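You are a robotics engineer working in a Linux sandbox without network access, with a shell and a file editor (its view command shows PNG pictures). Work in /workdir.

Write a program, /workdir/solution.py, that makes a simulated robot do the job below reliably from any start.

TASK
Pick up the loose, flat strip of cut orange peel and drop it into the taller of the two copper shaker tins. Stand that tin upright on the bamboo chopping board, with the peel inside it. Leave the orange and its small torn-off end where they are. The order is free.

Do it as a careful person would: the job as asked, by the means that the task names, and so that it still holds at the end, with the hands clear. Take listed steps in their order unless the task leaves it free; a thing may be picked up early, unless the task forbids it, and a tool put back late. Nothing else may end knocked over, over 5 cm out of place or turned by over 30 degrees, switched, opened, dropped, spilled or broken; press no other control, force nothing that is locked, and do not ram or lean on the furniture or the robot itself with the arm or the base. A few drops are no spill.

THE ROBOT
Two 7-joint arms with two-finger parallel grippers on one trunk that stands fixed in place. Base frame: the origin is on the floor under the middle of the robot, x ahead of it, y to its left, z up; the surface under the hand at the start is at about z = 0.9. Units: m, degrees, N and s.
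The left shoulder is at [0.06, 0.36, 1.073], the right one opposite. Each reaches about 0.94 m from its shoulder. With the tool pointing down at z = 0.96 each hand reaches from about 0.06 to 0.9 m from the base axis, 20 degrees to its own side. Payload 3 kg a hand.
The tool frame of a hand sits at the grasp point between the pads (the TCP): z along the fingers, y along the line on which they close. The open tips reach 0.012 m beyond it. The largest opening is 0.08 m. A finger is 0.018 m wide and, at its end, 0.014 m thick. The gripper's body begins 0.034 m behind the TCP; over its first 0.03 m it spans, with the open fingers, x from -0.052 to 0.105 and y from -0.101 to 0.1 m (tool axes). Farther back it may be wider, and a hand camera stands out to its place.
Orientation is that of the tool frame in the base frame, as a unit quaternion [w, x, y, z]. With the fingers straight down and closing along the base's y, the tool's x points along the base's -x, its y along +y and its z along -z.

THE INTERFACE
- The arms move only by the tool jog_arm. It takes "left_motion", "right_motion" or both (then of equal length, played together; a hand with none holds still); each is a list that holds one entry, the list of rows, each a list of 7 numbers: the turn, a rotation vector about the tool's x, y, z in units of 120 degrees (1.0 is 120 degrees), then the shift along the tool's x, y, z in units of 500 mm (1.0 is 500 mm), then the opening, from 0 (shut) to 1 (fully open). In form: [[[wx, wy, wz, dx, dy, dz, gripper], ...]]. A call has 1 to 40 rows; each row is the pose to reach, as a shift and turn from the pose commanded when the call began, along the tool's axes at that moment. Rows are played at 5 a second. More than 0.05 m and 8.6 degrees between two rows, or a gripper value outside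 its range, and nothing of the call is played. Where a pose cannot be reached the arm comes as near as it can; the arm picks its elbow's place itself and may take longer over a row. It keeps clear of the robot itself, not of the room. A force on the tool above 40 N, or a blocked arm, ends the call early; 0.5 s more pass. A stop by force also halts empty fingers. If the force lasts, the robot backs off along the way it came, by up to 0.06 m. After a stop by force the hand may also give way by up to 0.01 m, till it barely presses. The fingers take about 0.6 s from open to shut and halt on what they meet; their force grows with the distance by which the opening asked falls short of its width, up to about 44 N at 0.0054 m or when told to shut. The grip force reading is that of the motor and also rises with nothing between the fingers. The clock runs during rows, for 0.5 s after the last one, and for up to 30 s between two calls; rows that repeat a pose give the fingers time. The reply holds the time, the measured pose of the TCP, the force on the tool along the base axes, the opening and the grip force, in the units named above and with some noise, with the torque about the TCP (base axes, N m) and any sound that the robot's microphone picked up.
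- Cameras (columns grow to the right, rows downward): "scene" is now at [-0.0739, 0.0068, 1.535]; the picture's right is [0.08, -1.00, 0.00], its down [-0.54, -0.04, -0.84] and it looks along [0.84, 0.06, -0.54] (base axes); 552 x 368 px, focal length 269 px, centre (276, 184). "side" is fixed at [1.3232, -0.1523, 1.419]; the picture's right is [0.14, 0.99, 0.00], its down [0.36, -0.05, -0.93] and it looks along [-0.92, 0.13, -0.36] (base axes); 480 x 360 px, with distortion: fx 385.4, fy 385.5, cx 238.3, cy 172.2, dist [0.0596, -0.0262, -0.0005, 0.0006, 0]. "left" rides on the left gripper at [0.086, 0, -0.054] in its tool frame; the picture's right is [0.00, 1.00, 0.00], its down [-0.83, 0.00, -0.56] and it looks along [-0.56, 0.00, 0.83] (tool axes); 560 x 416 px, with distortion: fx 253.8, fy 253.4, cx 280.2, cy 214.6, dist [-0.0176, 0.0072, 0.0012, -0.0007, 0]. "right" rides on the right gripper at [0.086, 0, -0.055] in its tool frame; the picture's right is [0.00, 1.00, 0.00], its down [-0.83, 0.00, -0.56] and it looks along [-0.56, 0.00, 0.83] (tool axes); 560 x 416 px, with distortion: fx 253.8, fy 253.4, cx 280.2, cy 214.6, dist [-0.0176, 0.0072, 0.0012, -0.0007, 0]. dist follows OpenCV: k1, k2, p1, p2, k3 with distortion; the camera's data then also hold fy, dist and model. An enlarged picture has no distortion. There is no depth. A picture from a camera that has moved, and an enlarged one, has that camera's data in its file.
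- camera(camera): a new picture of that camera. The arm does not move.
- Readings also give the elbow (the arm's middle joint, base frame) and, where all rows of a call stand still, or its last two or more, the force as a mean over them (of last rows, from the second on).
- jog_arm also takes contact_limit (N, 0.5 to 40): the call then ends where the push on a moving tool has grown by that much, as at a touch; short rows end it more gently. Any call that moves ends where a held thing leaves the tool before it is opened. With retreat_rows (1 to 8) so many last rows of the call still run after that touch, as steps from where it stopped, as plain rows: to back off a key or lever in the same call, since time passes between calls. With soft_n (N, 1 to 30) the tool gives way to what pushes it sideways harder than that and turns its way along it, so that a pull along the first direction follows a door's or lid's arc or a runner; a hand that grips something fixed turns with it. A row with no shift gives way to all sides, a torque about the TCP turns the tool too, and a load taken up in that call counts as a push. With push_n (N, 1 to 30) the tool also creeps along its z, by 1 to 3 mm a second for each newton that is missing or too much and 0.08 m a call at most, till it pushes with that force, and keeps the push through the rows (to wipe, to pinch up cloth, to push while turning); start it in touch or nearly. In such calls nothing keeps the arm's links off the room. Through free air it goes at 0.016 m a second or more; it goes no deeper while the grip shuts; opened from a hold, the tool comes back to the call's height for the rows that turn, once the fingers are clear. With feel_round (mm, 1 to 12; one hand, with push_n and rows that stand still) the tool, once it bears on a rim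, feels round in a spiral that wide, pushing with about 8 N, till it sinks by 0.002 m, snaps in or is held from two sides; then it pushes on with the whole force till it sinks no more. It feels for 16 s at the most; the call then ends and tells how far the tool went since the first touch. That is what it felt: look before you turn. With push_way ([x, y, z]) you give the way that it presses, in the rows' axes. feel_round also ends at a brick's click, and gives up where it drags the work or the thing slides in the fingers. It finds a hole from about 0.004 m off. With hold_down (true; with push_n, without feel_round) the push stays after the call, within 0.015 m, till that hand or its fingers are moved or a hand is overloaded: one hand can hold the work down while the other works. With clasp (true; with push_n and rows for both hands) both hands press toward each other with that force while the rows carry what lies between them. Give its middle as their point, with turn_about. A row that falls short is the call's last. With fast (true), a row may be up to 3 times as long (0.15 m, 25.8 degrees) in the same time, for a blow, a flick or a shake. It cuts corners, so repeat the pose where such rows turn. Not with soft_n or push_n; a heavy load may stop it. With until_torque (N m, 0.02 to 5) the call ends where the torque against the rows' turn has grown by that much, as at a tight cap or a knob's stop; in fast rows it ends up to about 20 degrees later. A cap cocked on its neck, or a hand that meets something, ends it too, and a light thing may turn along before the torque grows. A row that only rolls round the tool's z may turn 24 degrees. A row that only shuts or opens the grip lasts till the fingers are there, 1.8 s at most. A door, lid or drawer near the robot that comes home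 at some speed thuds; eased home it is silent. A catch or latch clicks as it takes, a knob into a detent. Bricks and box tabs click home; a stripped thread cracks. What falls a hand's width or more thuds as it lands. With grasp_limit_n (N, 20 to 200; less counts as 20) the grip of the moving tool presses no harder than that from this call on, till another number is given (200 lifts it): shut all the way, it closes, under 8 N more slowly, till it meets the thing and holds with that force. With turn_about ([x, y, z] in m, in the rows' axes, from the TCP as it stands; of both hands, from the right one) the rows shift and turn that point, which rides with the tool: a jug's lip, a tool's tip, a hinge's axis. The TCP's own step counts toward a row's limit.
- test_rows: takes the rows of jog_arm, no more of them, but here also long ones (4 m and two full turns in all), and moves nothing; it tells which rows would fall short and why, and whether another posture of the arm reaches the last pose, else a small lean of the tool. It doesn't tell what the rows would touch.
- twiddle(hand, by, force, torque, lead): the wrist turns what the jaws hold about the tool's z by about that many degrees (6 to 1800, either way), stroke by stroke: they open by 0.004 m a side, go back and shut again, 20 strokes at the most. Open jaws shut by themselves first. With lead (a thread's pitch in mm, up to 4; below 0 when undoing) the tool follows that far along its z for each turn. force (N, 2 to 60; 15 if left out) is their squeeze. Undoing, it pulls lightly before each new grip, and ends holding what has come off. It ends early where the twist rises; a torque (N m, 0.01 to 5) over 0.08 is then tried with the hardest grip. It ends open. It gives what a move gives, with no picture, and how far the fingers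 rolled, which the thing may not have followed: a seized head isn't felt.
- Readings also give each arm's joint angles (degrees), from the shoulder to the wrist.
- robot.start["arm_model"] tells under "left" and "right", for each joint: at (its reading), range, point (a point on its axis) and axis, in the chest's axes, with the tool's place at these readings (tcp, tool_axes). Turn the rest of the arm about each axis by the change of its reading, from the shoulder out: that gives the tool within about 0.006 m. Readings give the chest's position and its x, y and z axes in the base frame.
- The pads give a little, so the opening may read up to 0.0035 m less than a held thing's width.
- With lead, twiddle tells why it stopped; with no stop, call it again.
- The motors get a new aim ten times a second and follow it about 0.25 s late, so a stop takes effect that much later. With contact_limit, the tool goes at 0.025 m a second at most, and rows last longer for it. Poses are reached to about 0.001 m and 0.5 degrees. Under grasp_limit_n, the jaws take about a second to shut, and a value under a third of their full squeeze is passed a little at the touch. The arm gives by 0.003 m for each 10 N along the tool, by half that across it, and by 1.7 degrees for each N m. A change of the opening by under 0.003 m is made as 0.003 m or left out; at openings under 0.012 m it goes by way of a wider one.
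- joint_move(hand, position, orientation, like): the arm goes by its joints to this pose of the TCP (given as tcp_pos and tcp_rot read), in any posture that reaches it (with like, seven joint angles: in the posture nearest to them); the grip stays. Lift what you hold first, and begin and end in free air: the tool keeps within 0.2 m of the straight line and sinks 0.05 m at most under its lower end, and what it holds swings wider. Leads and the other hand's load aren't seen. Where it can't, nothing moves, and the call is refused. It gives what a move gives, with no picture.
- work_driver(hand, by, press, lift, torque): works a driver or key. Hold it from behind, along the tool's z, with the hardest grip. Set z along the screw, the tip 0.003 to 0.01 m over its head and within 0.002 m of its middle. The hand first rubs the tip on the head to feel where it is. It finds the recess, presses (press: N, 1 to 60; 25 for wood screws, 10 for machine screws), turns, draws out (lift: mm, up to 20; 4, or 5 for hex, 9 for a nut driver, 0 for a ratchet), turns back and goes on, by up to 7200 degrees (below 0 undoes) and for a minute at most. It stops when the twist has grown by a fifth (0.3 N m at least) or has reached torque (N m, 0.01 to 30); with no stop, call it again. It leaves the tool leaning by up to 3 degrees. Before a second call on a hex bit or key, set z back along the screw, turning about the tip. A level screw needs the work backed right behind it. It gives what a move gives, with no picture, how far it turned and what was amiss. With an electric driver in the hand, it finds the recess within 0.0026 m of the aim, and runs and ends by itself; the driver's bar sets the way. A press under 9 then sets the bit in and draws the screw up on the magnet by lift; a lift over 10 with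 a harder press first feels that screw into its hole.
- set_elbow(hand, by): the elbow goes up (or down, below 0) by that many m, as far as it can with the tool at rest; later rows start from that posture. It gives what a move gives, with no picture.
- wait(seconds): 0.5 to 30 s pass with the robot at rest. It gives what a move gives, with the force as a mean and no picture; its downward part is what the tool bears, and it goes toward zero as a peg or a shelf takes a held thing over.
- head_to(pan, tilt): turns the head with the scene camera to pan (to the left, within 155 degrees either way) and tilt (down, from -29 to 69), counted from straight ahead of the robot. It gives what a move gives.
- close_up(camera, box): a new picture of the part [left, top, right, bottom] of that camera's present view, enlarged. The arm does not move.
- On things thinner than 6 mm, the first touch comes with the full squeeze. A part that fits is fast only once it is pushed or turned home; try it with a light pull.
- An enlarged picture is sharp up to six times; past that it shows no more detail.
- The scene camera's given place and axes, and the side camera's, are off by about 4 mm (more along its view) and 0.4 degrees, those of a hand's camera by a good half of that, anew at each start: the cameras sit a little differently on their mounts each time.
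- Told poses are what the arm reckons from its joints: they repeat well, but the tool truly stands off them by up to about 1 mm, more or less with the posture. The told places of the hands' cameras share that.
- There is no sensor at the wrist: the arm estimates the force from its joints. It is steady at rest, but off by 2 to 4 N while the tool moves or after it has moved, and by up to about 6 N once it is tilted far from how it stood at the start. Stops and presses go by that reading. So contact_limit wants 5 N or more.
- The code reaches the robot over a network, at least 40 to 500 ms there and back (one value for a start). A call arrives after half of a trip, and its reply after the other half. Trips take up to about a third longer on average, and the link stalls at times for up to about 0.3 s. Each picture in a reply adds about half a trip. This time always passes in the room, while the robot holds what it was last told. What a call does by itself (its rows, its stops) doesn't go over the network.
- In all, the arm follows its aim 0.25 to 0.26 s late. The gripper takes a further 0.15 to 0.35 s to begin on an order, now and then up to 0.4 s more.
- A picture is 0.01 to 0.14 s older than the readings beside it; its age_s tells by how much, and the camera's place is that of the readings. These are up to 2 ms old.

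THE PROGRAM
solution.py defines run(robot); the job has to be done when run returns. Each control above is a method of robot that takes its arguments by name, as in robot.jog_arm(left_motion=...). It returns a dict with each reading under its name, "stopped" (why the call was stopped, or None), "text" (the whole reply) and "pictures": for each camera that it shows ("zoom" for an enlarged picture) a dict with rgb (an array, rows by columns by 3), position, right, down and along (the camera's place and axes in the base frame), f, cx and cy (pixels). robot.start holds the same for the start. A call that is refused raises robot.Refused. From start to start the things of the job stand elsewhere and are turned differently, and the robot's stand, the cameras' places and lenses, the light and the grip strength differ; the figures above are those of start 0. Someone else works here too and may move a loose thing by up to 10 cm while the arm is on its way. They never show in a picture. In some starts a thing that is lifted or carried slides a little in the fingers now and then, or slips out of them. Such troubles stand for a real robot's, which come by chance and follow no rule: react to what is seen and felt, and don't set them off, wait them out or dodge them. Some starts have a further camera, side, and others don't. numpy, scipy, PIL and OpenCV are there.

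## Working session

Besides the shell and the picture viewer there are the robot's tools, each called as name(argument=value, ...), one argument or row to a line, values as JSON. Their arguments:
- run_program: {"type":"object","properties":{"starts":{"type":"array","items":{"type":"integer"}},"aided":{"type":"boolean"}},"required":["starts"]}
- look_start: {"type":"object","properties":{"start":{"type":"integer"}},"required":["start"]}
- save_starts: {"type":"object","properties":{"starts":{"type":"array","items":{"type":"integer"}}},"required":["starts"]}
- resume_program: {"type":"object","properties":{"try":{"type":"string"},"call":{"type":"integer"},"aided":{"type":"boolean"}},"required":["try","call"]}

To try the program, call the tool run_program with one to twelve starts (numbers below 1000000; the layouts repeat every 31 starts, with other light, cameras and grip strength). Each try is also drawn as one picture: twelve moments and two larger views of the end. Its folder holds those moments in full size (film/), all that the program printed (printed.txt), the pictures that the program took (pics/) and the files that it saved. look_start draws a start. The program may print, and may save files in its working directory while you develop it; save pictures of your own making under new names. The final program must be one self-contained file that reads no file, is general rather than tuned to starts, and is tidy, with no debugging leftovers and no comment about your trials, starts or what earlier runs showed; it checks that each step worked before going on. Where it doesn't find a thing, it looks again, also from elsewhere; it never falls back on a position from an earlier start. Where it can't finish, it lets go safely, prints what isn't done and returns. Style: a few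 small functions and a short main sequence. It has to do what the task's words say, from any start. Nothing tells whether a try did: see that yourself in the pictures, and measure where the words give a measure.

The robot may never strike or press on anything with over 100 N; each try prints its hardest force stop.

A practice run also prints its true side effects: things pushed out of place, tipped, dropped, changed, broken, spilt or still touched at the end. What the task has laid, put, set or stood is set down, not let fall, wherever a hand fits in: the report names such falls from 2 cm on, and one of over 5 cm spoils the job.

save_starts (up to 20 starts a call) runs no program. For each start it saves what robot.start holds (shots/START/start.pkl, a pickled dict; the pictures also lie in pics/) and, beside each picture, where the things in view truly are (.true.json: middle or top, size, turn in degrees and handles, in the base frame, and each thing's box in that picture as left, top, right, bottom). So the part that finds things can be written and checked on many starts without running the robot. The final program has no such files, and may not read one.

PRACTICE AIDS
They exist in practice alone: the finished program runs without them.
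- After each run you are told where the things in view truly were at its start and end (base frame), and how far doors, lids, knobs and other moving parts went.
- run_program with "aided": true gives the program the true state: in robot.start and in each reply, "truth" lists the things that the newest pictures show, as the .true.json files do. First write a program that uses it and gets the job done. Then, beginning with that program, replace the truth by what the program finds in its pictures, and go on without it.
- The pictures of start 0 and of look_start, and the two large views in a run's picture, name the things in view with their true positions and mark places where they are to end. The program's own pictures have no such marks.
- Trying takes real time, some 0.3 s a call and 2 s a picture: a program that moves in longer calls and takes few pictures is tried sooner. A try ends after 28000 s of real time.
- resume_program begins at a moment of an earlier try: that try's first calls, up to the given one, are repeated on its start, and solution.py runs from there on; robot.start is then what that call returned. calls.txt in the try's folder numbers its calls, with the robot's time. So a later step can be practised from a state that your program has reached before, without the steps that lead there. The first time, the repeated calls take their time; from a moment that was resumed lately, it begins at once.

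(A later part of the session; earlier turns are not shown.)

```bash
cd /workdir; cat dev/main.py
```

```text
"""Stand the tall shaker tin on the chopping board and drop the loose orange peel into it.

The right hand carries the tin by its rim and the left hand fetches the peel. Every round
begins with a fresh look, so a step that did not work is simply done again.
"""
from collections import namedtuple
from itertools import product

import cv2
import numpy as np
from numpy.linalg import norm
from scipy import ndimage
from scipy.spatial.transform import Rotation

UP = np.array([0.0, 0.0, 1.0])
COUNTER_Z, BOARD_Z = 0.90, 0.918
BOARD_HALF = np.array([0.155, 0.179])
TIN_HEIGHT, RIM_RADIUS, FOOT_RADIUS, WALL_LEAN = 0.176, 0.045, 0.031, 5
MEAN_RADIUS, FLARE = (RIM_RADIUS + FOOT_RADIUS) / 2, (RIM_RADIUS - FOOT_RADIUS) / TIN_HEIGHT
PINCH = np.array([0, 0.0015 - RIM_RADIUS, -0.02])  # from the middle of the rim to the grasp point
ORANGE_RADIUS = 0.039
PITH_SIZE, PEEL_SIZE = (0.027, 0.049), (0.038, 0.068)
BODY_GRIP = 0.065  # from the foot of a fallen tin to the grasp point
CLEAR_Z = 1.23
OVER_RIM_Z = BOARD_Z + TIN_HEIGHT + 0.045
FULL_OPENING, PEEL_OPENING, RUN_IN = 0.08, 0.056, 0.05
LOOKOUTS = {"left": np.array([0.54, 0.27, 1.28]), "right": np.array([0.52, -0.30, 1.33])}
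ROUNDS = 10
# Opposite corners, in the tool frame, of the fingers, knuckles, body, camera and wrist.
GRIPPER = np.array([[[-0.010, -0.042, -0.020], [0.010, 0.042, 0.012]],
                    [[-0.012, -0.054, -0.037], [0.012, 0.054, -0.020]],
                    [[-0.024, -0.102, -0.100], [0.024, 0.102, -0.034]],
                    [[-0.054, -0.020, -0.100], [0.112, 0.020, -0.050]],
                    [[-0.060, -0.060, -0.300], [0.060, 0.060, -0.100]]])

Found = namedtuple("Found", "centre yaw score")
NOTHING = Found(np.zeros(3), 0, 0)


class Unfinished(Exception):
    """The job cannot go on."""


# ---------------------------------------------------------------- geometry

def heading(yaw):
    return np.array([np.cos(np.radians(yaw)), np.sin(np.radians(yaw)), 0.0])


def at_height(point, z):
    return np.array([point[0], point[1], z])


def aim(yaw=0, lean=0, roll=0):
    """Fingers down, turned about the vertical, with the wrist leaning outward or sideways."""
    return Rotation.from_euler("ZYX", [yaw, 180 + lean, -roll], degrees=True)


def back(turn, distance):
    """A shift away from the fingertips, along the fingers."""
    return turn.apply([0, 0, -distance])


def level_grid(centre, span, cell):
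    xs, ys = (np.arange(-round(s / cell), round(s / cell) + 1) * cell for s in np.broadcast_to(span, 2))
    return centre + np.stack(np.meshgrid(xs, ys, [0.0], indexing="ij"), -1)[:, :, 0]


def within(offsets, half, yaw, power, flare=0):
    """Which offsets lie in an oval (power 2) or an oblong (high power) of these half sizes."""
    along, across = offsets @ heading(yaw), offsets @ heading(yaw + 90)
    return (along / half[0]) ** power + (across / (half[1] + flare * along)) ** power < 1


def over_board(board, points, margin):
    return within(points - board.centre, BOARD_HALF - margin, board.yaw, 20)


def surface_under(board, point):
    return BOARD_Z if over_board(board, point, 0) else COUNTER_Z


def tin_balls(rim, axis=UP):
    """The room that the tin takes up, as balls (x, y, z, radius)."""
    return [(*(rim - depth * axis), RIM_RADIUS + 0.003 - FLARE * depth) for depth in np.linspace(0.01, 0.165, 9)]


def orange_balls(orange):
    """The room that the orange takes up, with the flap of skin that stands off its upper half."""
    return [(*orange.centre, ORANGE_RADIUS + 0.002), (*(orange.centre + 0.018 * UP), ORANGE_RADIUS + 0.005)]


# ---------------------------------------------------------------- seeing

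def project(picture, points):
    """Pixel columns and rows of points in the base frame."""
    rays = points - picture["position"]
    depth = np.maximum(rays @ picture["along"], 1e-3)
    x, y = (np.clip(rays @ picture[axis] / depth, -2, 2) for axis in ("right", "down"))
    k1, k2, p1, p2, _ = picture.get("dist", np.zeros(5))
    r2 = x * x + y * y
    gain = 1 + k1 * r2 + k2 * r2 * r2
    u = x * gain + 2 * p1 * x * y + p2 * (r2 + 2 * x * x)
    v = y * gain + 2 * p2 * x * y + p1 * (r2 + 2 * y * y)
    return picture["cx"] + picture["f"] * u - 0.5, picture["cy"] + picture.get("fy", picture["f"]) * v - 0.5


def plan_view(picture, grid):
    """The picture laid flat on a level grid, and which of its cells are in view."""
    u, v = (np.float32(a) for a in project(picture, grid))
    rgb = np.float32(picture["rgb"])
    seen = (u >= 0) & (u <= rgb.shape[1] - 1) & (v >= 0) & (v <= rgb.shape[0] - 1)
    return cv2.remap(rgb, u, v, cv2.INTER_LINEAR, borderMode=cv2.BORDER_REPLICATE), seen


def along_sight(picture, points, z):
    """Where the lines of sight through these points reach the height z."""
    rays = points - picture["position"]
    return points + rays * (z - points[..., 2:]) / rays[..., 2:]


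def tints(view):
    """Red, and green and blue as parts of red."""
    red, green, blue = np.moveaxis(cv2.GaussianBlur(np.float32(view), (0, 0), 0.7) + 3, 2, 0)
    return red, green / red, blue / red


def correlate(image, kernel):
    return cv2.filter2D(np.float32(image), -1, kernel, borderType=cv2.BORDER_CONSTANT)


def best_of(candidates):
    return max([NOTHING, *candidates], key=lambda found: found.score)


def peak(scores, grid, yaw=0):
    return Found(grid[np.unravel_index(scores.argmax(), scores.shape)], yaw, scores.max())


def rim_votes(picture, grid, cell):
    """For each cell, how well the picture's edges follow a circle of the rim's size around it."""
    view, seen = plan_view(picture, grid)
    tone = cv2.GaussianBlur(np.log(view + 15), (0, 0), 0.8)
    edge = ((np.gradient(tone, axis=0) + 1j * np.gradient(tone, axis=1)) ** 2).mean(2) * seen
    strength = np.sqrt(np.abs(edge))
    edge /= (strength + 1e-6) * (0.5 * strength + cv2.GaussianBlur(strength, (0, 0), 2.5) + 0.015)
    offset = level_grid(np.zeros(3), RIM_RADIUS + 3 * cell, cell) @ [1, 1j, 0]
    ring = np.exp(-((np.abs(offset) - RIM_RADIUS) / cell) ** 2)
    kernel = ring / ring.sum() * np.exp(2j * np.angle(offset))
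    return np.maximum(correlate(edge.real, kernel.real) + correlate(edge.imag, kernel.imag), 0)


def find_rim(pictures, centre, span, cell, rises):
    """The level circle near centre on which the best two of the pictures agree."""
    def at(rise):
        grid = level_grid(centre + rise * UP, span, cell)
        votes = np.sort([rim_votes(picture, grid, cell) for picture in pictures], axis=0)[-2:]
        return peak(np.sqrt(votes[0] * votes[-1]), grid)
    return best_of(map(at, rises))


def fit_shape(mask, grid, half, yaw, power, flare=0):
    """Where the mask fills a shape best and is emptiest in a band around it."""
    cell = grid[1, 0, 0] - grid[0, 0, 0]
    offsets = level_grid(np.zeros(3), norm(half) + 5 * cell, cell)
    inner = within(offsets, half, yaw, power, flare)
    band = within(offsets, np.add(half, 5 * cell), yaw, power, flare) & ~inner
    return peak(correlate(mask, inner / inner.sum() - band / band.sum()), grid, yaw)


def find_board(picture):
    grid = level_grid(np.array([0.65, 0.1, BOARD_Z]), (0.3, 0.5), 0.004)
    view, seen = plan_view(picture, grid)
    _, green, blue = tints(view)
    bamboo = seen & (blue < 0.6) & (green > 0.5) & (green < 0.9)
    return best_of(fit_shape(bamboo, grid, BOARD_HALF, yaw, 20) for yaw in range(-90, 90, 2))


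def copper(picture, grid):
    """Cells that are redder than the counter or wood and paler than whiskey, with their glints filled in."""
    view, seen = plan_view(picture, grid)
    green, blue = (tint / np.percentile(white, 75) for tint, white in zip(tints(view)[1:], tints(picture["rgb"])[1:]))
    reddish = seen & (green < 0.9) & (green - blue < 0.8 * (1 - green))
    amber = ndimage.binary_dilation(ndimage.binary_opening(reddish & (blue < 0.43)), iterations=2)
    return ndimage.binary_closing(reddish & ~amber, iterations=3)


def find_fallen_tin(pictures, centre, span, cell):
    """The middle of the tall tin on its side, with the yaw from its foot to its mouth."""
    grid = level_grid(centre, span, cell)
    mask = np.median([copper(picture, grid) for picture in pictures], axis=0)
    half = TIN_HEIGHT / 2 + 0.009, MEAN_RADIUS  # seen from above, the round ends add to its length
    return best_of(fit_shape(mask, grid, half, yaw, 20, FLARE) for yaw in range(-180, 180, 3))


def skin_and_pith(picture, board, balls):
    """Cells on and beside the board that are more orange than it, or pale with warm colour all round."""
    grid = level_grid(board.centre + 0.006 * UP, (0.25, 0.27), 0.0015)
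    view, seen = plan_view(picture, grid)
    rays = grid - picture["position"]
    for *centre, radius in balls:
        seen &= norm(np.cross(rays, np.subtract(centre, picture["position"])), axis=2) > radius * norm(rays, axis=2)
    red, green, blue = (tint / np.median(tint[seen & over_board(board, grid, 0)]) for tint in tints(view))
    warm = seen & (blue < 1.7) & (green > 0.8)
    pith = ndimage.binary_fill_holes(warm) & ~warm & seen & (red > 0.7)
    return warm & (blue < 0.75) & (red > 0.7), pith, grid


def find_orange(picture, board, balls):
    skin, pith, grid = skin_and_pith(picture, board, balls)
    fruit = ndimage.binary_closing(skin | pith, iterations=3)
    return fit_shape(fruit, along_sight(picture, grid, BOARD_Z + ORANGE_RADIUS), [ORANGE_RADIUS] * 2, 0, 2)


def strips(mask, grid, size):
    """The mask's patches, with their long axes, scored by likeness to an oval of this size."""
    cell = grid[1, 0, 0] - grid[0, 0, 0]
    labels, count = ndimage.label(ndimage.binary_opening(mask, iterations=3))
    for label in range(1, count + 1):
        points = grid[labels == label]
        spread, axes = np.linalg.eigh(np.cov(points[:, :2].T))
        extent = 4 * np.sqrt(spread)
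        solidity = len(points) * cell ** 2 / (np.pi / 4 * extent.prod())
        likeness = np.minimum(extent / size, size / extent).prod()
        yield Found(points.mean(0), np.degrees(np.arctan2(axes[1, 1], axes[0, 1])), solidity * likeness)


def find_peel(picture, board, balls):
    """The strip, pith or skin up; its centre is given on the surface that it lies on."""
    skin, pith, grid = skin_and_pith(picture, board, balls)
    peel = best_of([*strips(pith, grid, PITH_SIZE), *strips(skin, grid, PEEL_SIZE)])
    surface = surface_under(board, peel.centre)
    return peel._replace(centre=at_height(along_sight(picture, peel.centre, surface + 0.006), surface))


# ---------------------------------------------------------------- moving

class Hand:
    """One arm with its latest readings, moved to poses in the base frame."""

    def __init__(self, robot, side):
        self.robot, self.side, self.asked = robot, side, FULL_OPENING
        self.read(robot.start)

    def read(self, reply):
        self.position = np.array(reply[f"{self.side}_tcp_pos"])
        self.turn = Rotation.from_quat(np.roll(reply[f"{self.side}_tcp_rot"], -1))
        self.opening = reply[f"{self.side}_opening"]
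        self.squeeze = reply[f"{self.side}_grip_force"]

    def motion(self, position, turn, step):
        """A straight move that starts and ends softly, as the argument of a call."""
        shift = self.turn.inv().apply(position - self.position)
        twist = (self.turn.inv() * turn).as_rotvec(degrees=True)
        count = int(np.clip(np.ceil(1.5 * max(norm(shift) / step, norm(twist) / 8)), 3, 40))
        parts = [3 * t ** 2 - 2 * t ** 3 for t in np.arange(1, count + 1) / count]
        rows = [np.r_[twist * s / 120, shift * s / 0.5, self.asked / FULL_OPENING].tolist() for s in parts]
        return {f"{self.side}_motion": [rows]}

    def move(self, position, turn=None, opening=None, step=0.045, **limits):
        """True if the tool got there."""
        self.asked = self.asked if opening is None else opening
        turn = self.turn if turn is None else turn
        self.read(self.robot.jog_arm(**self.motion(position, turn, step), **limits))
        return norm(self.position - position) < 0.004

    def feel_to(self, position, turn=None, step=0.01):
        """Move till there, or in touch. The force is a rough estimate, so a touch counts once it repeats."""
        for attempt in range(4):
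            before = self.position
            if self.move(position, turn, step=step, contact_limit=6):
                return True
            if attempt and norm(self.position - before) < 0.002:
                break
        return False

    def jaws(self, opening, rise=0.0):
        self.move(self.position + rise * UP, opening=opening)

    def reaches(self, position, turn):
        return f"{self.side} hand would fall short" not in self.robot.test_rows(**self.motion(position, turn, 0.045))

    def look(self):
        return self.robot.camera(camera=self.side)["pictures"][self.side]

    def withdraw(self, shift=(0, 0, 0)):
        if self.position[2] < OVER_RIM_Z - 0.01:
            self.move(at_height(self.position, OVER_RIM_Z))
        self.move(LOOKOUTS[self.side] + shift, aim(lean=12), FULL_OPENING)


# ---------------------------------------------------------------- looking round

def survey(robot, left, right):
    """The board, and either the middle of the standing tall tin's rim or that tin on its side.

    The short tin's rim is below the heights searched.
    """
    middle, span = np.array([0.6, -0.05, COUNTER_Z]), (0.28, 0.6)
    for shift in ([0, 0, 0], [-0.03, -0.12, 0], [0.02, 0.08, 0.03]):
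        left.withdraw(shift)
        right.withdraw(shift)
        pictures = [left.look(), right.look(), robot.camera(camera="scene")["pictures"]["scene"]]
        board = best_of(map(find_board, pictures))
        if board.score < 0.7:
            continue
        rim = find_rim(pictures, middle + TIN_HEIGHT * UP, span, 0.003, np.arange(-0.012, 0.031, 0.006))
        if rim.score > 0.4:
            return board, at_height(rim.centre, surface_under(board, rim.centre) + TIN_HEIGHT), None
        fallen = find_fallen_tin(pictures, middle + RIM_RADIUS * UP, span, 0.003)
        if fallen.score > 0.6:
            return board, None, fallen
    raise Unfinished("the tall tin was not found" if board.score > 0.7 else "the board was not found")


def look_for_fruit(hand, board, tin, viewpoints):
    """The orange and the peel (None if unseen), from the first viewpoint that shows both beside the tin."""
    for viewpoint in viewpoints:
        hand.move(viewpoint, aim(lean=10), FULL_OPENING)
        picture = hand.look()
        orange = find_orange(picture, board, tin)
        peel = find_peel(picture, board, tin + orange_balls(orange))
        if orange.score > 0.5 and peel.score > 0.6:
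            return orange, peel
    return orange, None


def board_viewpoints(board):
    return board.centre + [[0, -0.02, 0.3], [-0.03, 0.14, 0.3], [0.07, -0.04, 0.23], [-0.06, -0.13, 0.3]]


def rim_near(picture, rim):
    """The middle of the rim as one close picture shows it, or None."""
    near = find_rim([picture], rim, 0.16, 0.0015, (-0.004, 0, 0.004))
    return along_sight(picture, near.centre, rim[2]) if near.score > 0.4 else None


def agrees(seen, expected, tolerance=0.01):
    return seen is not None and norm(seen - expected) < tolerance


def peel_is_inside(hand, rim):
    """Seen from straight above, an empty tin has an even floor and black walls.

    The peel shows as a dark patch on that floor, and the walls mirror it.
    """
    hand.move(rim + [0.062, 0, 0.09], aim(lean=20), FULL_OPENING)
    picture = hand.look()
    seen = rim_near(picture, rim)
    if not agrees(seen, rim, 0.02):
        return False
    grid = level_grid(at_height(seen, BOARD_Z + 0.01), 0.08, 0.001)
    tone = plan_view(picture, grid)[0][..., 0]
    radius = norm(grid - grid.mean((0, 1)), axis=2)
    tone /= np.percentile(tone[radius < 0.05], 90)
    patch = np.mean(tone[radius < 0.027] < 0.5)
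    walls = np.median(tone[(radius > 0.065) & (radius < 0.078)])
    print("inside", patch, walls)
    return patch > 0.12 or walls > 0.4


# ---------------------------------------------------------------- the tin

def free_spot(board, rim, orange, peel):
    """A place well inside the board's edges, far from the fruit, with the orange not in the way to it."""
    spots = level_grid(board.centre, 0.2, 0.005).reshape(-1, 3)
    spots = spots[over_board(board, spots, FOOT_RADIUS + 0.045)]
    room = np.min([norm((spots - thing.centre)[:, :2], axis=1) for thing in (orange, peel or orange)], axis=0)
    way = np.linspace(rim, spots, 12)[1:] - orange.centre
    blocked = (norm(way[..., :2], axis=2) < ORANGE_RADIUS + RIM_RADIUS + 0.01).any(0)
    return spots[np.argmax(room - 0.3 * norm(spots - rim, axis=1) - blocked)]


def holds_tin(hand):
    return hand.asked == 0 and hand.opening > 0.0012


def grip_tin(hand, rim):
    """Pinch the tin's wall below the rim, looking twice on the way. True if it is held."""
    hand.move(rim + PINCH + 0.16 * UP, aim(), 0.04)
    for height in (0.05, 0):
        seen = rim_near(hand.look(), rim)
        if not (agrees(seen, rim, 0.02) and hand.feel_to(seen + PINCH + height * UP, aim(roll=WALL_LEAN))):
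            return False
        rim = seen
    hand.jaws(0)
    return holds_tin(hand)


def carry_tin(hand, stops):
    """Take the tin low over these places while it is held, and lower it till it stands."""
    height = COUNTER_Z + TIN_HEIGHT + 0.05
    for stop in stops:
        if not (hand.move(at_height(stop, height) + PINCH, step=0.02) and holds_tin(hand)):
            break
    if holds_tin(hand):
        hand.feel_to(at_height(hand.position, height + PINCH[2] - 0.06), step=0.004)


def stand_tin_on_board(left, right, board, rim):
    spot = free_spot(board, rim, *look_for_fruit(left, board, tin_balls(rim), board_viewpoints(board)))
    left.withdraw([0, 0.08, 0])
    if grip_tin(right, rim):
        start = right.position - PINCH
        drawn_back = [] if over_board(board, start, 0) or start[0] < spot[0] else [(spot[0], start[1])]
        carry_tin(right, [start, *drawn_back, spot])
    right.jaws(0.03)
    right.move(right.position + back(right.turn, 0.06))


def holds_body(hand):
    return hand.asked == 0 and hand.opening > 0.055


def clasp_body(hand, axis_point, turn):
    """Lower the open jaws over the lying tin till the palm meets it, and shut them. True if it is held."""
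    hand.move(axis_point + 0.07 * UP, turn, FULL_OPENING, step=0.03)
    hand.feel_to(axis_point - 0.01 * UP, turn)
    if hand.position[2] < axis_point[2] + 0.02:
        hand.jaws(0, rise=0.001)
    return holds_body(hand)


def grip_fallen_tin(hand, board, tin):
    """Take the tin round its body, with its mouth under the hand's camera. True if it is held.

    On the crowded counter it is first drawn back by its foot, toward the free place that it fell from.
    """
    hand.move(at_height(tin.centre, CLEAR_Z) + [0.04, 0, 0], aim(lean=15))
    height = surface_under(board, tin.centre) + MEAN_RADIUS
    tin = find_fallen_tin([hand.look()], at_height(tin.centre, height), 0.15, 0.0015)
    if tin.score < 0.6:
        return False
    turn = aim(tin.yaw + 180)
    body = tin.centre + (BODY_GRIP - TIN_HEIGHT / 2) * (heading(tin.yaw) + FLARE * UP)
    draw = (0 if over_board(board, tin.centre, 0) else 0.015 - BODY_GRIP) * heading(tin.yaw)
    for midway in (aim(90), turn):
        hand.move(at_height(body + draw, CLEAR_Z), midway)
    if draw.any():
        if not clasp_body(hand, body + draw, turn):
            return False
        hand.feel_to(hand.position + draw, turn)
        hand.jaws(FULL_OPENING)
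    return clasp_body(hand, body + draw, turn)


def stand_fallen_tin(left, right, board, tin):
    """Lift the tin over the other things, turn it upright and stand it on the board with a level hand."""
    axis, level = heading(tin.yaw), aim(170, 90 - WALL_LEAN)
    fruit = look_for_fruit(left, board, tin_balls(tin.centre + TIN_HEIGHT / 2 * axis, axis), board_viewpoints(board))
    spot = free_spot(board, board.centre - [0.3, 0.1, 0], *fruit)
    left.withdraw([0, 0.15, 0])
    if grip_fallen_tin(right, board, tin):
        legs = [(right.position + 0.02 * UP, right.turn), (at_height(right.position, CLEAR_Z), right.turn),
                (at_height(spot, CLEAR_Z), aim(90)), (at_height(spot, CLEAR_Z - 0.08), level),
                (spot + (BODY_GRIP + 0.03) * UP, level)]
        if all(right.move(*leg, step=0.03) and holds_body(right) for leg in legs):
            right.feel_to(spot + (BODY_GRIP - 0.015) * UP, level, step=0.004)
    right.jaws(FULL_OPENING)
    right.move(right.position + back(right.turn, 0.07), step=0.02)
    right.move(at_height(right.position, CLEAR_Z))
    right.move(right.position, aim(90))


# ---------------------------------------------------------------- the peel

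def clearance(position, turn, balls):
    """The least gap between gripper and balls on the way to this pose: down, then along the fingers."""
    way = [position + back(turn, min(s, RUN_IN)) + max(s - RUN_IN, 0) * UP for s in np.arange(0, 0.2, 0.015)]
    balls = np.array(balls)
    centres = ((balls[:, :3] - np.array(way)[:, None]) @ turn.as_matrix())[:, :, None]
    gaps = norm(centres - np.clip(centres, GRIPPER[:, 0], GRIPPER[:, 1]), axis=3)
    return (gaps - balls[:, 3:]).min()


def plan_grasp(hand, peel, balls):
    """A pose well in reach with the jaws across the strip, as plain as the things around allow, or None."""
    plans = []
    for flip, skew, lean, shift in product((0, 180), (-12, 0, 12), (-25, 0, 15, 20, 25), (-0.012, 0, 0.012)):
        yaw = (peel.yaw + flip + skew + 180) % 360 - 180
        pose = peel.centre + shift * heading(peel.yaw) + 0.014 * UP, aim(yaw, lean)
        gap = clearance(*pose, balls)
        if abs(yaw) < 120 and gap > -0.003:
            oddness = 1e-4 * (abs(lean) + 2 * abs(skew) + abs(yaw) / 3) + 0.2 * abs(shift)
            plans.append((oddness - min(gap, 0.015), pose))
    for _, (position, turn) in sorted(plans, key=lambda plan: plan[0]):
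        if all(hand.reaches(position + back(turn, s), turn) for s in (RUN_IN + 0.02, 0)):
            return position, turn
    return None


def holds_peel(hand):
    return hand.asked < PEEL_SIZE[0] and hand.squeeze > 0.4


def carry_peel(hand, position, turn):
    """The soft strip's shifting can end a move early, so go on for as long as it is felt."""
    for _ in range(3):
        if hand.move(position, turn, step=0.03) or not holds_peel(hand):
            break
    return holds_peel(hand) and norm(hand.position - position) < 0.015


def pick_peel(hand, board, peel, balls, position, turn):
    """Touch down on both sides of the strip, close till it bows, and lift. True if it came along."""
    entry = position + back(turn, RUN_IN)
    hand.move(at_height(entry, OVER_RIM_Z), turn, PEEL_OPENING)
    hand.move(entry, turn, step=0.03)
    hand.feel_to(position + back(turn, 0.025), turn)
    seen = find_peel(hand.look(), board, balls)
    if seen.score > 0.5 and agrees(seen.centre, peel.centre):
        hand.feel_to(position + seen.centre - peel.centre + back(turn, -0.008), turn, step=0.003)
        if hand.position[2] < position[2] + 0.006:
            hand.jaws(0.036, rise=0.001)
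            hand.jaws(0.018, rise=0.005)
    return carry_peel(hand, entry, turn) and carry_peel(hand, at_height(position, OVER_RIM_Z), aim())


def drop_peel(hand, board, rim, offset):
    """Bring the strip over the tin and into its mouth, seeing each time that the tin is there, and open."""
    for _ in range(3):
        if not carry_peel(hand, at_height(rim - offset, OVER_RIM_Z), aim()):
            return
        seen = rim_near(hand.look(), rim)
        if agrees(seen, rim):
            hand.feel_to(at_height(seen - offset, rim[2]), aim())
            if agrees(rim_near(hand.look(), seen), seen):
                hand.jaws(0.045)
                return
            carry_peel(hand, at_height(hand.position, OVER_RIM_Z), aim())
        elif seen is not None and over_board(board, seen, 0):
            rim = seen


def lay_peel_back(hand, position, turn):
    entry = position + back(turn, RUN_IN)
    for stop in (at_height(entry, OVER_RIM_Z), entry):
        carry_peel(hand, stop, turn)
    hand.feel_to(position + 0.01 * UP, turn)
    hand.jaws(PEEL_OPENING)
    hand.move(entry, turn)


def put_peel_in_tin(left, right, board, rim):
    orange, peel = look_for_fruit(left, board, tin_balls(rim), board_viewpoints(board))
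    if peel:
        nearby = at_height(peel.centre, OVER_RIM_Z) + [[0.02, 0, 0], [0.04, -0.05, 0], [0.04, 0.05, 0]]
        orange, peel = look_for_fruit(left, board, tin_balls(rim), nearby)
    if not peel:
        return
    balls = tin_balls(rim) + orange_balls(orange)
    grasp = plan_grasp(left, peel, balls)
    if grasp is None:
        stand_tin_on_board(left, right, board, rim)
    elif pick_peel(left, board, peel, balls, *grasp):
        drop_peel(left, board, rim, (aim() * grasp[1].inv()).apply(peel.centre - grasp[0]))
    if holds_peel(left):
        lay_peel_back(left, *grasp)


# ---------------------------------------------------------------- the job

def run(robot):
    left, right = Hand(robot, "left"), Hand(robot, "right")
    undone = "the tin is not on the board and the peel is not in it"
    try:
        robot.head_to(pan=-10, tilt=42)
        for _ in range(ROUNDS):
            board, rim, fallen = survey(robot, left, right)
            if fallen:
                stand_fallen_tin(left, right, board, fallen)
            elif not over_board(board, rim, FOOT_RADIUS + 0.01):
                stand_tin_on_board(left, right, board, rim)
            elif not peel_is_inside(left, rim):
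                undone = "the peel is not in the tin"
                put_peel_in_tin(left, right, board, rim)
            else:
                print("Done: the tall tin stands on the board with the peel inside it.")
                break
        else:
            raise Unfinished("the tries are used up")
    except (Unfinished, robot.Refused) as reason:
        print(f"Not done: {undone} ({reason}).")
    left.withdraw()
    right.withdraw()
```

```bash
cd /workdir; cat dev/wrap.py dev/topple.py dev/lg.sh dev/common.py dev/show.py; dev/lg.sh 029_start7 1,80p
```

```text
# ======== development wrapper
import pickle, sys, builtins, time
_OUT=open('out.txt','w'); _LOG=[]; _T={}
def _w(*a): _OUT.write(' '.join(map(str,a))+'\n'); _OUT.flush()
def print(*a):
    _w('PRINT',*a)
    if str(a[0]).startswith(('Done','Not done')): builtins.print(*a)
def _stack():
    f=sys._getframe(2); n=[]
    while f:
        if f.f_code.co_name not in ('<genexpr>','move','feel_to','rim_in_view','jaws','look','call','reaches','run','_run','<module>','wrapped') and f.f_code.co_filename==_w.__code__.co_filename: n.append(f.f_code.co_name)
        f=f.f_back
    return '<'.join(n[:2])
class _Proxy:
    def __init__(s,robot): s._r=robot; s.start=robot.start; s.Refused=robot.Refused; s.n=0
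    def __getattr__(s,name):
        def call(**kw):
            r=getattr(s._r,name)(**kw); tag=_stack(); s.n+=1
            for t in r.get('truth',[]) or []:
                old=_T.get(t['name'])
                if old and 'centre' in t and 'cork' not in t['name'] and norm(np.subtract(old['centre'],t['centre']))>0.002: _w('      TRUTH',t['name'],old['centre'],'->',t['centre'],t.get('tilt',''))
                _T[t['name']]=t
            if name in('camera','close_up'):
                cam=list(r['pictures'])[0]
                _LOG.append(dict(tag=tag,cam=cam,pic=r['pictures'][cam],truth=dict(_T),n=s.n)); _w(s.n,'picture',len(_LOG)-1,cam,tag)
            elif name in ('jog_arm','joint_move'):
                h=kw.get('hand') or [k for k in kw if k.endswith('_motion')][0][:-7]
                _w(s.n,tag,h,'t',r['time_s'],r[h+'_tcp_pos'],'F',r[h+'_contact_force'],'o',r[h+'_opening'],r[h+'_grip_force'],r[h+'_joint angles'] if 'fallen' in tag or 'clasp' in tag else '',(r['stopped'] or '')[:60],*[l[:160] for l in r['text'].split('\n') if not l.startswith(('right_','left_','chest','head pan','time_s','left joints allow','right joints allow','stopped','truth')) and len(l)<600])
            else: _w(s.n,name,tag,[k for k in r if 'short' in k])
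            return r
        return call
def _spy(name):
    f=globals()[name]
    def wrapped(*a,**k):
        r=f(*a,**k)
        if isinstance(r,Found): _w('   ',name,np.round(r.centre,4),round(r.yaw),round(float(r.score),2))
        elif name=='plan_grasp' and r is not None: _w('   ',name,np.round(r[0],4),np.round((r[1]*aim().inv()).as_euler('ZYX',degrees=True)),round(clearance(*r,a[2]),4))
        else: _w('   ',name,r)
        return r
    globals()[name]=wrapped
for _n in ['find_fallen_tin','find_rim','find_board','find_orange','find_peel','free_spot','plan_grasp']: _spy(_n)
_run=run
def run(robot):
    try: _run(_Proxy(robot))
    finally: pickle.dump(_LOG,open('log.pkl','wb'))

# ======== practice prelude: push the tin over, then run the program up to the end of the first recovery
_DIRS=[-90,0,-115,90,-60,30,-135,60,-30,115,-75,-105]
_run2=run
class _Stop(Exception): pass
def peel_is_inside(*a): raise _Stop()
def run(robot):
    h=Hand(robot,'right')
    T=[t for t in robot.start['truth'] if t['name'].startswith('large')][0]
    c=np.array(T['centre']); d=_DIRS[int(abs(T['yaw']))%len(_DIRS)]
    builtins.print('push toward',d)
    p=at_height(c,1.075)+0.02*heading(d)
    h.move(p+0.16*UP,aim(),0.0); h.move(p,aim()); h.move(p+0.1*heading(d),step=0.015); h.move(h.position+0.15*UP); h.withdraw()
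    robot.wait(seconds=3)
    robot.start.update({k:v for k,v in robot.wait(seconds=0.5).items() if k.startswith(('left_','right_'))})
    try: _run2(robot)
    except _Stop: builtins.print('stood')
#!/bin/bash
# compact log: lg.sh RUN 'sed-range' [extra exclude]
grep -v -E "find_board|picture|find_orange|find_peel|withdraw|look_for|head_to${3:+|$3}" /workdir/runs/$1/out.txt | sed -E 's/<(stand|grip)_fallen_tin//; s/ right t / t/; s/large copper shaker //; s/stopped in row ([0-9]+) \((right|left) hand\): (the )?/STOP\1 /; s/force on the tool //; s/ +/ /g; s/stops so far.*//' | cut -c1-${W:-190} | sed -n "$2"
import pickle, json, glob, os, numpy as np, cv2
def load(s):
    d=pickle.load(open(f'/workdir/shots/{s}/start.pkl','rb'))
    T={}
    for f in glob.glob(f'/workdir/shots/{s}/pics/*.true.json'):
        for t in json.load(open(f))['things']:
            k=t['name']
            if k=='cork stopper': k+=str(t['centre'][:2])
            T.setdefault(k,t)
    return d,T
def starts():
    return sorted(int(x) for x in os.listdir('/workdir/shots'))
def save(name,rgb): cv2.imwrite(name,cv2.cvtColor(rgb,cv2.COLOR_RGB2BGR))
def sheet(ims,n):
    h=max(i.shape[0] for i in ims); w=max(i.shape[1] for i in ims)
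    rows=(len(ims)+n-1)//n
    o=np.zeros((rows*h,n*w,3),np.uint8)
    for k,i in enumerate(ims):
        o[(k//n)*h:(k//n)*h+i.shape[0],(k%n)*w:(k%n)*w+i.shape[1]]=i
    return o
def log(run): return pickle.load(open(f'/workdir/runs/{run}/log.pkl','rb'))
def small(im,s): return cv2.resize(np.ascontiguousarray(im),None,fx=s,fy=s,interpolation=cv2.INTER_AREA)
import sys
from common import *
def show(run,tags,n=3,out='s.png',scale=1):
    L=pickle.load(open(f'/workdir/runs/{run}/log.pkl','rb'))
    ims=[]
    for e in L:
        if tags and not any(e['tag'].startswith(t) for t in tags): continue
        im=np.ascontiguousarray(e['pic']['rgb']).copy()
        if scale!=1: im=cv2.resize(im,None,fx=scale,fy=scale,interpolation=cv2.INTER_AREA)
        cv2.putText(im,e['tag']+' '+e['cam'],(4,14),0,.5,(0,255,0),1); ims.append(im)
    save('/workdir/dev/'+out,sheet(ims,n))
if __name__=='__main__': show(sys.argv[1],sys.argv[2:])
 find_rim [ 0.609 -0.491 1.082] 0 0.28
 find_fallen_tin [ 0.567 -0.221 0.945] -180 0.78
 free_spot [0.498 0.093 0.918]
10 grip_fallen_tin t30.7 [0.6073, -0.2208, 1.2294] F [-0.3, -0.4, 2.5] o 0.0799 0.0 [11.3, 12.6, 1.9, 76.6, 3.1, 105.6, 13.8] 
 find_fallen_tin [ 0.555 -0.227 0.938] 177 0.76
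12 grip_fallen_tin t36.6 [0.6282, -0.2319, 1.231] F [0.6, 1.7, -0.8] o 0.0799 0.0 [6.5, 4.5, 6.4, 89.4, -0.2, 86.4, -77.1] 
13 grip_fallen_tin t40.9 [0.628, -0.2313, 1.2301] F [0.6, -0.5, 1.3] o 0.0799 0.0 [8.8, 4.1, 4.1, 90.1, -0.2, 85.6, 15.8] 
14 clasp_body t44.0 [0.6277, -0.2307, 1.0054] F [-2.2, 0.0, 1.6] o 0.0799 0.0 [9.0, 9.8, 4.1, 116.1, -1.3, 54.2, 17.1] 
15 clasp_body t47.4 [0.6279, -0.2301, 0.9574] F [0.4, 1.5, 0.6] o 0.0799 0.0 [9.0, 13.6, 4.1, 118.6, -1.3, 47.8, 17.1] STOP8 changed
16 clasp_body t48.7 [0.628, -0.2305, 0.9572] F [-0.8, -0.3, -0.5] o 0.0799 0.1 [9.1, 13.5, 4.0, 118.8, -1.7, 47.4, 17.4] STOP2 changed
17 stand_fallen_tin t50.0 [0.6281, -0.2305, 0.9573] F [-0.7, -0.8, -1.0] o 0.0799 0.0 [8.9, 13.7, 4.1, 118.4, -1.4, 48.1, 16.6] 
18 stand_fallen_tin t51.9 [0.6279, -0.2308, 1.0272] F [-0.4, 0.0, 1.7] o 0.0799 0.1 [8.7, 8.4, 4.2, 114.5, -0.8, 57.3, 16.2] 
19 stand_fallen_tin t54.1 [0.627, -0.2314, 1.2302] F [-0.1, 1.8, 0.9] o 0.0799 0.0 [8.6, 4.1, 4.4, 89.9, -0.3, 86.1, 15.8] 
20 stand_fallen_tin t58.4 [0.6274, -0.2312, 1.2301] F [0.2, 0.2, -0.4] o 0.0799 0.1 [6.1, 4.0, 6.9, 90.2, -0.3, 85.7, -76.5] 
 find_rim [0.477 0.493 1.1 ] 0 0.29
 find_fallen_tin [ 0.567 -0.221 0.945] -180 0.78
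 free_spot [0.498 0.093 0.918]
29 grip_fallen_tin t76.4 [0.6062, -0.2206, 1.2301] F [-1.0, -0.4, 1.0] o 0.0799 0.0 [6.9, 12.4, 7.1, 76.9, 2.2, 105.4, 14.3] 
 find_fallen_tin [ 0.5565 -0.227 0.938 ] 177 0.79
31 grip_fallen_tin t82.3 [0.6302, -0.231, 1.2301] F [0.8, 1.2, 1.0] o 0.0799 0.1 [2.1, 4.9, 11.2, 89.1, -1.0, 86.3, -76.5] 
32 grip_fallen_tin t86.6 [0.6293, -0.2307, 1.2303] F [-0.2, 0.7, -0.3] o 0.0799 0.0 [4.9, 4.5, 8.3, 89.6, -0.7, 86.0, 16.0] 
33 clasp_body t89.8 [0.6298, -0.231, 1.0062] F [-0.5, 1.2, 0.9] o 0.0799 0.1 [5.1, 10.1, 7.9, 115.5, -1.7, 54.5, 17.2] 
34 clasp_body t93.1 [0.6296, -0.2308, 0.9573] F [-0.4, -0.1, 2.0] o 0.0799 0.1 [5.4, 13.9, 7.7, 118.3, -2.6, 47.9, 17.7] STOP9 changed
35 clasp_body t94.4 [0.6297, -0.2306, 0.9571] F [0.5, 0.9, 2.1] o 0.0799 0.0 [5.5, 14.0, 7.6, 118.2, -2.9, 47.9, 18.0] STOP2 changed
36 stand_fallen_tin t95.8 [0.6297, -0.2307, 0.9572] F [0.4, 0.7, 1.6] o 0.0799 0.1 [5.5, 13.9, 7.6, 118.2, -2.8, 47.9, 17.9] 
37 stand_fallen_tin t97.7 [0.6293, -0.2312, 1.0271] F [-0.4, -0.7, -2.3] o 0.0799 0.1 [5.3, 8.5, 7.8, 114.4, -1.6, 57.0, 17.0] 
38 stand_fallen_tin t99.8 [0.629, -0.2321, 1.23] F [-0.5, 0.0, -1.0] o 0.0799 0.1 [5.3, 4.3, 7.8, 89.8, -0.8, 85.8, 16.2] 
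39 stand_fallen_tin t104.2 [0.6291, -0.2316, 1.2299] F [-0.3, 0.1, 0.5] o 0.0799 0.1 [2.9, 4.5, 10.3, 89.7, -0.7, 85.9, -76.8] 
 find_rim [0.477 0.493 1.1 ] 0 0.29
 find_fallen_tin [ 0.567 -0.221 0.945] -180 0.78
 free_spot [0.498 0.093 0.918]
48 grip_fallen_tin t121.8 [0.6065, -0.2211, 1.2297] F [0.8, -0.2, 1.2] o 0.0799 0.2 [4.3, 12.5, 10.3, 76.9, 1.4, 105.4, 14.8] 
 find_fallen_tin [ 0.5565 -0.227 0.938 ] 177 0.76
50 grip_fallen_tin t127.7 [0.6295, -0.2312, 1.2298] F [-0.2, -0.1, -0.1] o 0.0799 0.1 [-0.8, 4.7, 14.2, 89.5, -0.8, 86.0, -76.7] 
51 grip_fallen_tin t132.1 [0.6293, -0.2308, 1.2303] F [1.8, 0.3, 1.0] o 0.0799 0.0 [2.4, 4.4, 11.1, 89.7, -1.3, 85.8, 16.3] 
52 clasp_body t135.2 [0.6292, -0.2298, 1.0062] F [-0.7, -0.8, 1.7] o 0.0799 0.0 [2.8, 10.1, 10.5, 115.8, -2.3, 54.3, 17.6] 
53 clasp_body t138.4 [0.6294, -0.2303, 0.9575] F [1.0, 0.4, 1.8] o 0.0799 0.1 [3.0, 14.1, 10.2, 118.0, -3.0, 48.3, 17.9] STOP9 changed
54 clasp_body t139.7 [0.6293, -0.2304, 0.9575] F [-1.2, 0.0, 1.3] o 0.0799 0.1 [3.0, 14.1, 10.2, 118.1, -3.0, 48.3, 17.9] STOP2 changed
55 stand_fallen_tin t141.1 [0.6293, -0.2305, 0.9576] F [-1.2, 0.1, 1.5] o 0.0799 0.1 [2.9, 14.1, 10.2, 118.1, -2.9, 48.3, 17.8] 
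56 stand_fallen_tin t143.0 [0.6293, -0.2304, 1.0277] F [-0.5, 1.3, 0.1] o 0.0799 0.0 [2.7, 8.7, 10.4, 114.2, -1.4, 57.4, 16.8] 
57 stand_fallen_tin t145.1 [0.6292, -0.2303, 1.2296] F [-1.4, 0.2, 1.1] o 0.0799 0.1 [2.9, 4.6, 10.3, 89.5, -0.5, 86.1, 16.3] 
58 stand_fallen_tin t149.4 [0.6295, -0.2301, 1.2296] F [-1.1, 0.2, 0.3] o 0.0799 0.0 [0.7, 4.6, 12.8, 89.6, -1.1, 85.9, -76.1] 
 find_rim [ 0.615 -0.494 1.076] 0 0.28
 find_fallen_tin [ 0.567 -0.221 0.945] -180 0.8
 free_spot [0.498 0.093 0.918]
67 grip_fallen_tin t167.2 [0.6068, -0.2201, 1.2301] F [-0.9, -0.2, 1.5] o 0.0799 0.1 [2.4, 12.5, 12.6, 77.0, 1.1, 105.0, 15.0] 
 find_fallen_tin [ 0.5565 -0.227 0.938 ] 177 0.76
69 grip_fallen_tin t173.2 [0.6297, -0.2317, 1.2307] F [-0.2, -1.0, -0.7] o 0.0799 0.1 [-2.8, 4.7, 16.3, 89.4, -1.2, 86.1, -76.5] 
70 grip_fallen_tin t177.5 [0.6297, -0.2304, 1.2294] F [0.2, -0.8, 1.3] o 0.0799 0.1 [0.4, 4.8, 13.0, 89.3, -1.0, 86.2, 16.4] 
71 clasp_body t180.7 [0.6294, -0.2318, 1.0063] F [0.8, -0.4, 0.4] o 0.0799 0.0 [1.0, 10.0, 12.2, 115.9, -2.7, 54.2, 17.9] 
72 clasp_body t184.0 [0.6299, -0.2312, 0.9568] F [-1.1, 0.6, 1.5] o 0.0799 0.1 [1.7, 14.2, 11.6, 118.2, -4.9, 48.0, 19.1] STOP9 changed
73 clasp_body t185.2 [0.6295, -0.2315, 0.9572] F [-0.7, 0.1, 0.4] o 0.0799 0.1 [1.4, 14.1, 11.7, 118.1, -4.1, 48.3, 18.4] STOP2 changed
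74 stand_fallen_tin t186.6 [0.6296, -0.2316, 0.9573] F [-1.0, 0.0, 0.4] o 0.0799 0.0 [1.4, 14.2, 11.7, 118.1, -4.0, 48.3, 18.3] 
75 stand_fallen_tin t188.5 [0.629, -0.2318, 1.0269] F [-1.0, 1.7, -0.6] o 0.0799 0.1 [1.2, 8.7, 12.0, 114.3, -2.2, 57.3, 17.1] 
76 stand_fallen_tin t190.7 [0.6287, -0.2311, 1.2306] F [0.3, -0.7, 0.5] o 0.0799 0.0 [1.5, 4.6, 11.9, 89.4, -1.0, 86.3, 16.3] 
77 stand_fallen_tin t195.0 [0.629, -0.2312, 1.2303] F [-1.3, 1.0, -0.1] o 0.0799 0.1 [-0.7, 4.7, 14.3, 89.4, -1.3, 86.2, -76.1] 
 find_rim [ 0.609 -0.491 1.082] 0 0.28
 find_fallen_tin [ 0.567 -0.221 0.945] -180 0.79
 free_spot [0.498 0.093 0.918]
86 grip_fallen_tin t212.2 [0.6063, -0.2205, 1.2299] F [-0.3, -0.9, 0.0] o 0.0799 0.1 [1.2, 12.7, 13.9, 76.7, 1.0, 105.5, 15.6] 
 find_fallen_tin [ 0.555 -0.227 0.938] 177 0.76
88 grip_fallen_tin t218.2 [0.628, -0.2313, 1.2299] F [-0.9, -0.5, -0.3] o 0.0799 0.1 [-4.0, 4.5, 17.7, 89.7, -1.4, 86.1, -76.2] 
89 grip_fallen_tin t222.5 [0.628, -0.2314, 1.23] F [-1.0, 0.4, 0.3] o 0.0799 0.0 [-0.9, 4.3, 14.3, 89.9, -1.0, 85.9, 16.6] 
90 clasp_body t225.7 [0.6272, -0.2298, 1.0057] F [-0.1, -0.7, 0.5] o 0.0799 0.1 [-0.1, 9.9, 13.5, 116.2, -2.8, 54.2, 17.9] 
91 clasp_body t228.9 [0.6281, -0.2295, 0.9573] F [0.7, 1.0, 1.8] o 0.0799 0.1 [-2.6, 14.2, 16.1, 118.4, -5.4, 48.0, 19.6] STOP8 changed
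92 clasp_body t230.2 [0.6283, -0.2297, 0.9573] F [0.9, 1.0, 0.9] o 0.0799 0.2 [-2.5, 14.2, 16.0, 118.4, -5.3, 48.0, 19.6] STOP2 changed
93 stand_fallen_tin t231.4 [0.6283, -0.2297, 0.9573] F [0.6, 1.2, 1.1] o 0.0799 0.1 [-2.5, 14.2, 16.0, 118.4, -5.3, 48.0, 19.5] 
94 stand_fallen_tin t233.4 [0.6277, -0.2304, 1.027] F [1.0, -0.5, -0.8] o 0.0799 0.1 [-2.9, 8.6, 16.3, 114.7, -2.8, 57.0, 17.8] 
95 stand_fallen_tin t235.5 [0.6288, -0.2309, 1.2302] F [1.1, 0.8, -1.3] o 0.0799 0.2 [-2.4, 4.5, 16.0, 89.7, -1.2, 86.0, 16.6] 
96 stand_fallen_tin t239.8 [0.6286, -0.2308, 1.2302] F [-0.2, -0.8, -0.2] o 0.0799 0.1 [-4.4, 4.8, 18.1, 89.4, -1.4, 86.3, -76.3] 
 find_rim [ 0.609 -0.491 1.082] 0 0.28
 find_fallen_tin [ 0.567 -0.221 0.945] -180 0.81
 free_spot [0.498 0.093 0.918]
105 grip_fallen_tin t257.5 [0.6063, -0.2208, 1.2289] F [0.4, -0.8, 1.1] o 0.0799 0.1 [-1.7, 13.0, 17.5, 76.8, 0.1, 105.5, 16.0] 
 find_fallen_tin [ 0.555 -0.227 0.938] 177 0.77
107 grip_fallen_tin t263.5 [0.6283, -0.2311, 1.2301] F [-0.4, -1.0, 0.3] o 0.0799 0.1 [-7.2, 4.6, 21.1, 89.7, -1.7, 86.0, -75.9] 
108 grip_fallen_tin t267.8 [0.628, -0.2312, 1.2302] F [-0.2, -0.4, 0.0] o 0.0799 0.0 [-3.8, 4.4, 17.4, 89.9, -1.4, 85.9, 16.9] 
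109 clasp_body t271.0 [0.6266, -0.2298, 1.0055] F [-0.5, 1.6, 0.7] o 0.0799 0.0 [-8.0, 10.4, 21.7, 116.1, -4.4, 54.4, 18.7] 
110 clasp_body t274.2 [0.6283, -0.23, 0.9579] F [-1.5, 0.6, 2.3] o 0.0799 0.0 [-7.1, 14.6, 20.7, 118.3, -6.6, 48.3, 20.2] STOP8 changed
111 clasp_body t275.4 [0.6286, -0.23, 0.9578] F [-0.3, -0.3, 0.3] o 0.0799 0.0 [-7.0, 14.6, 20.6, 118.4, -6.8, 48.1, 20.3] STOP2 changed
```

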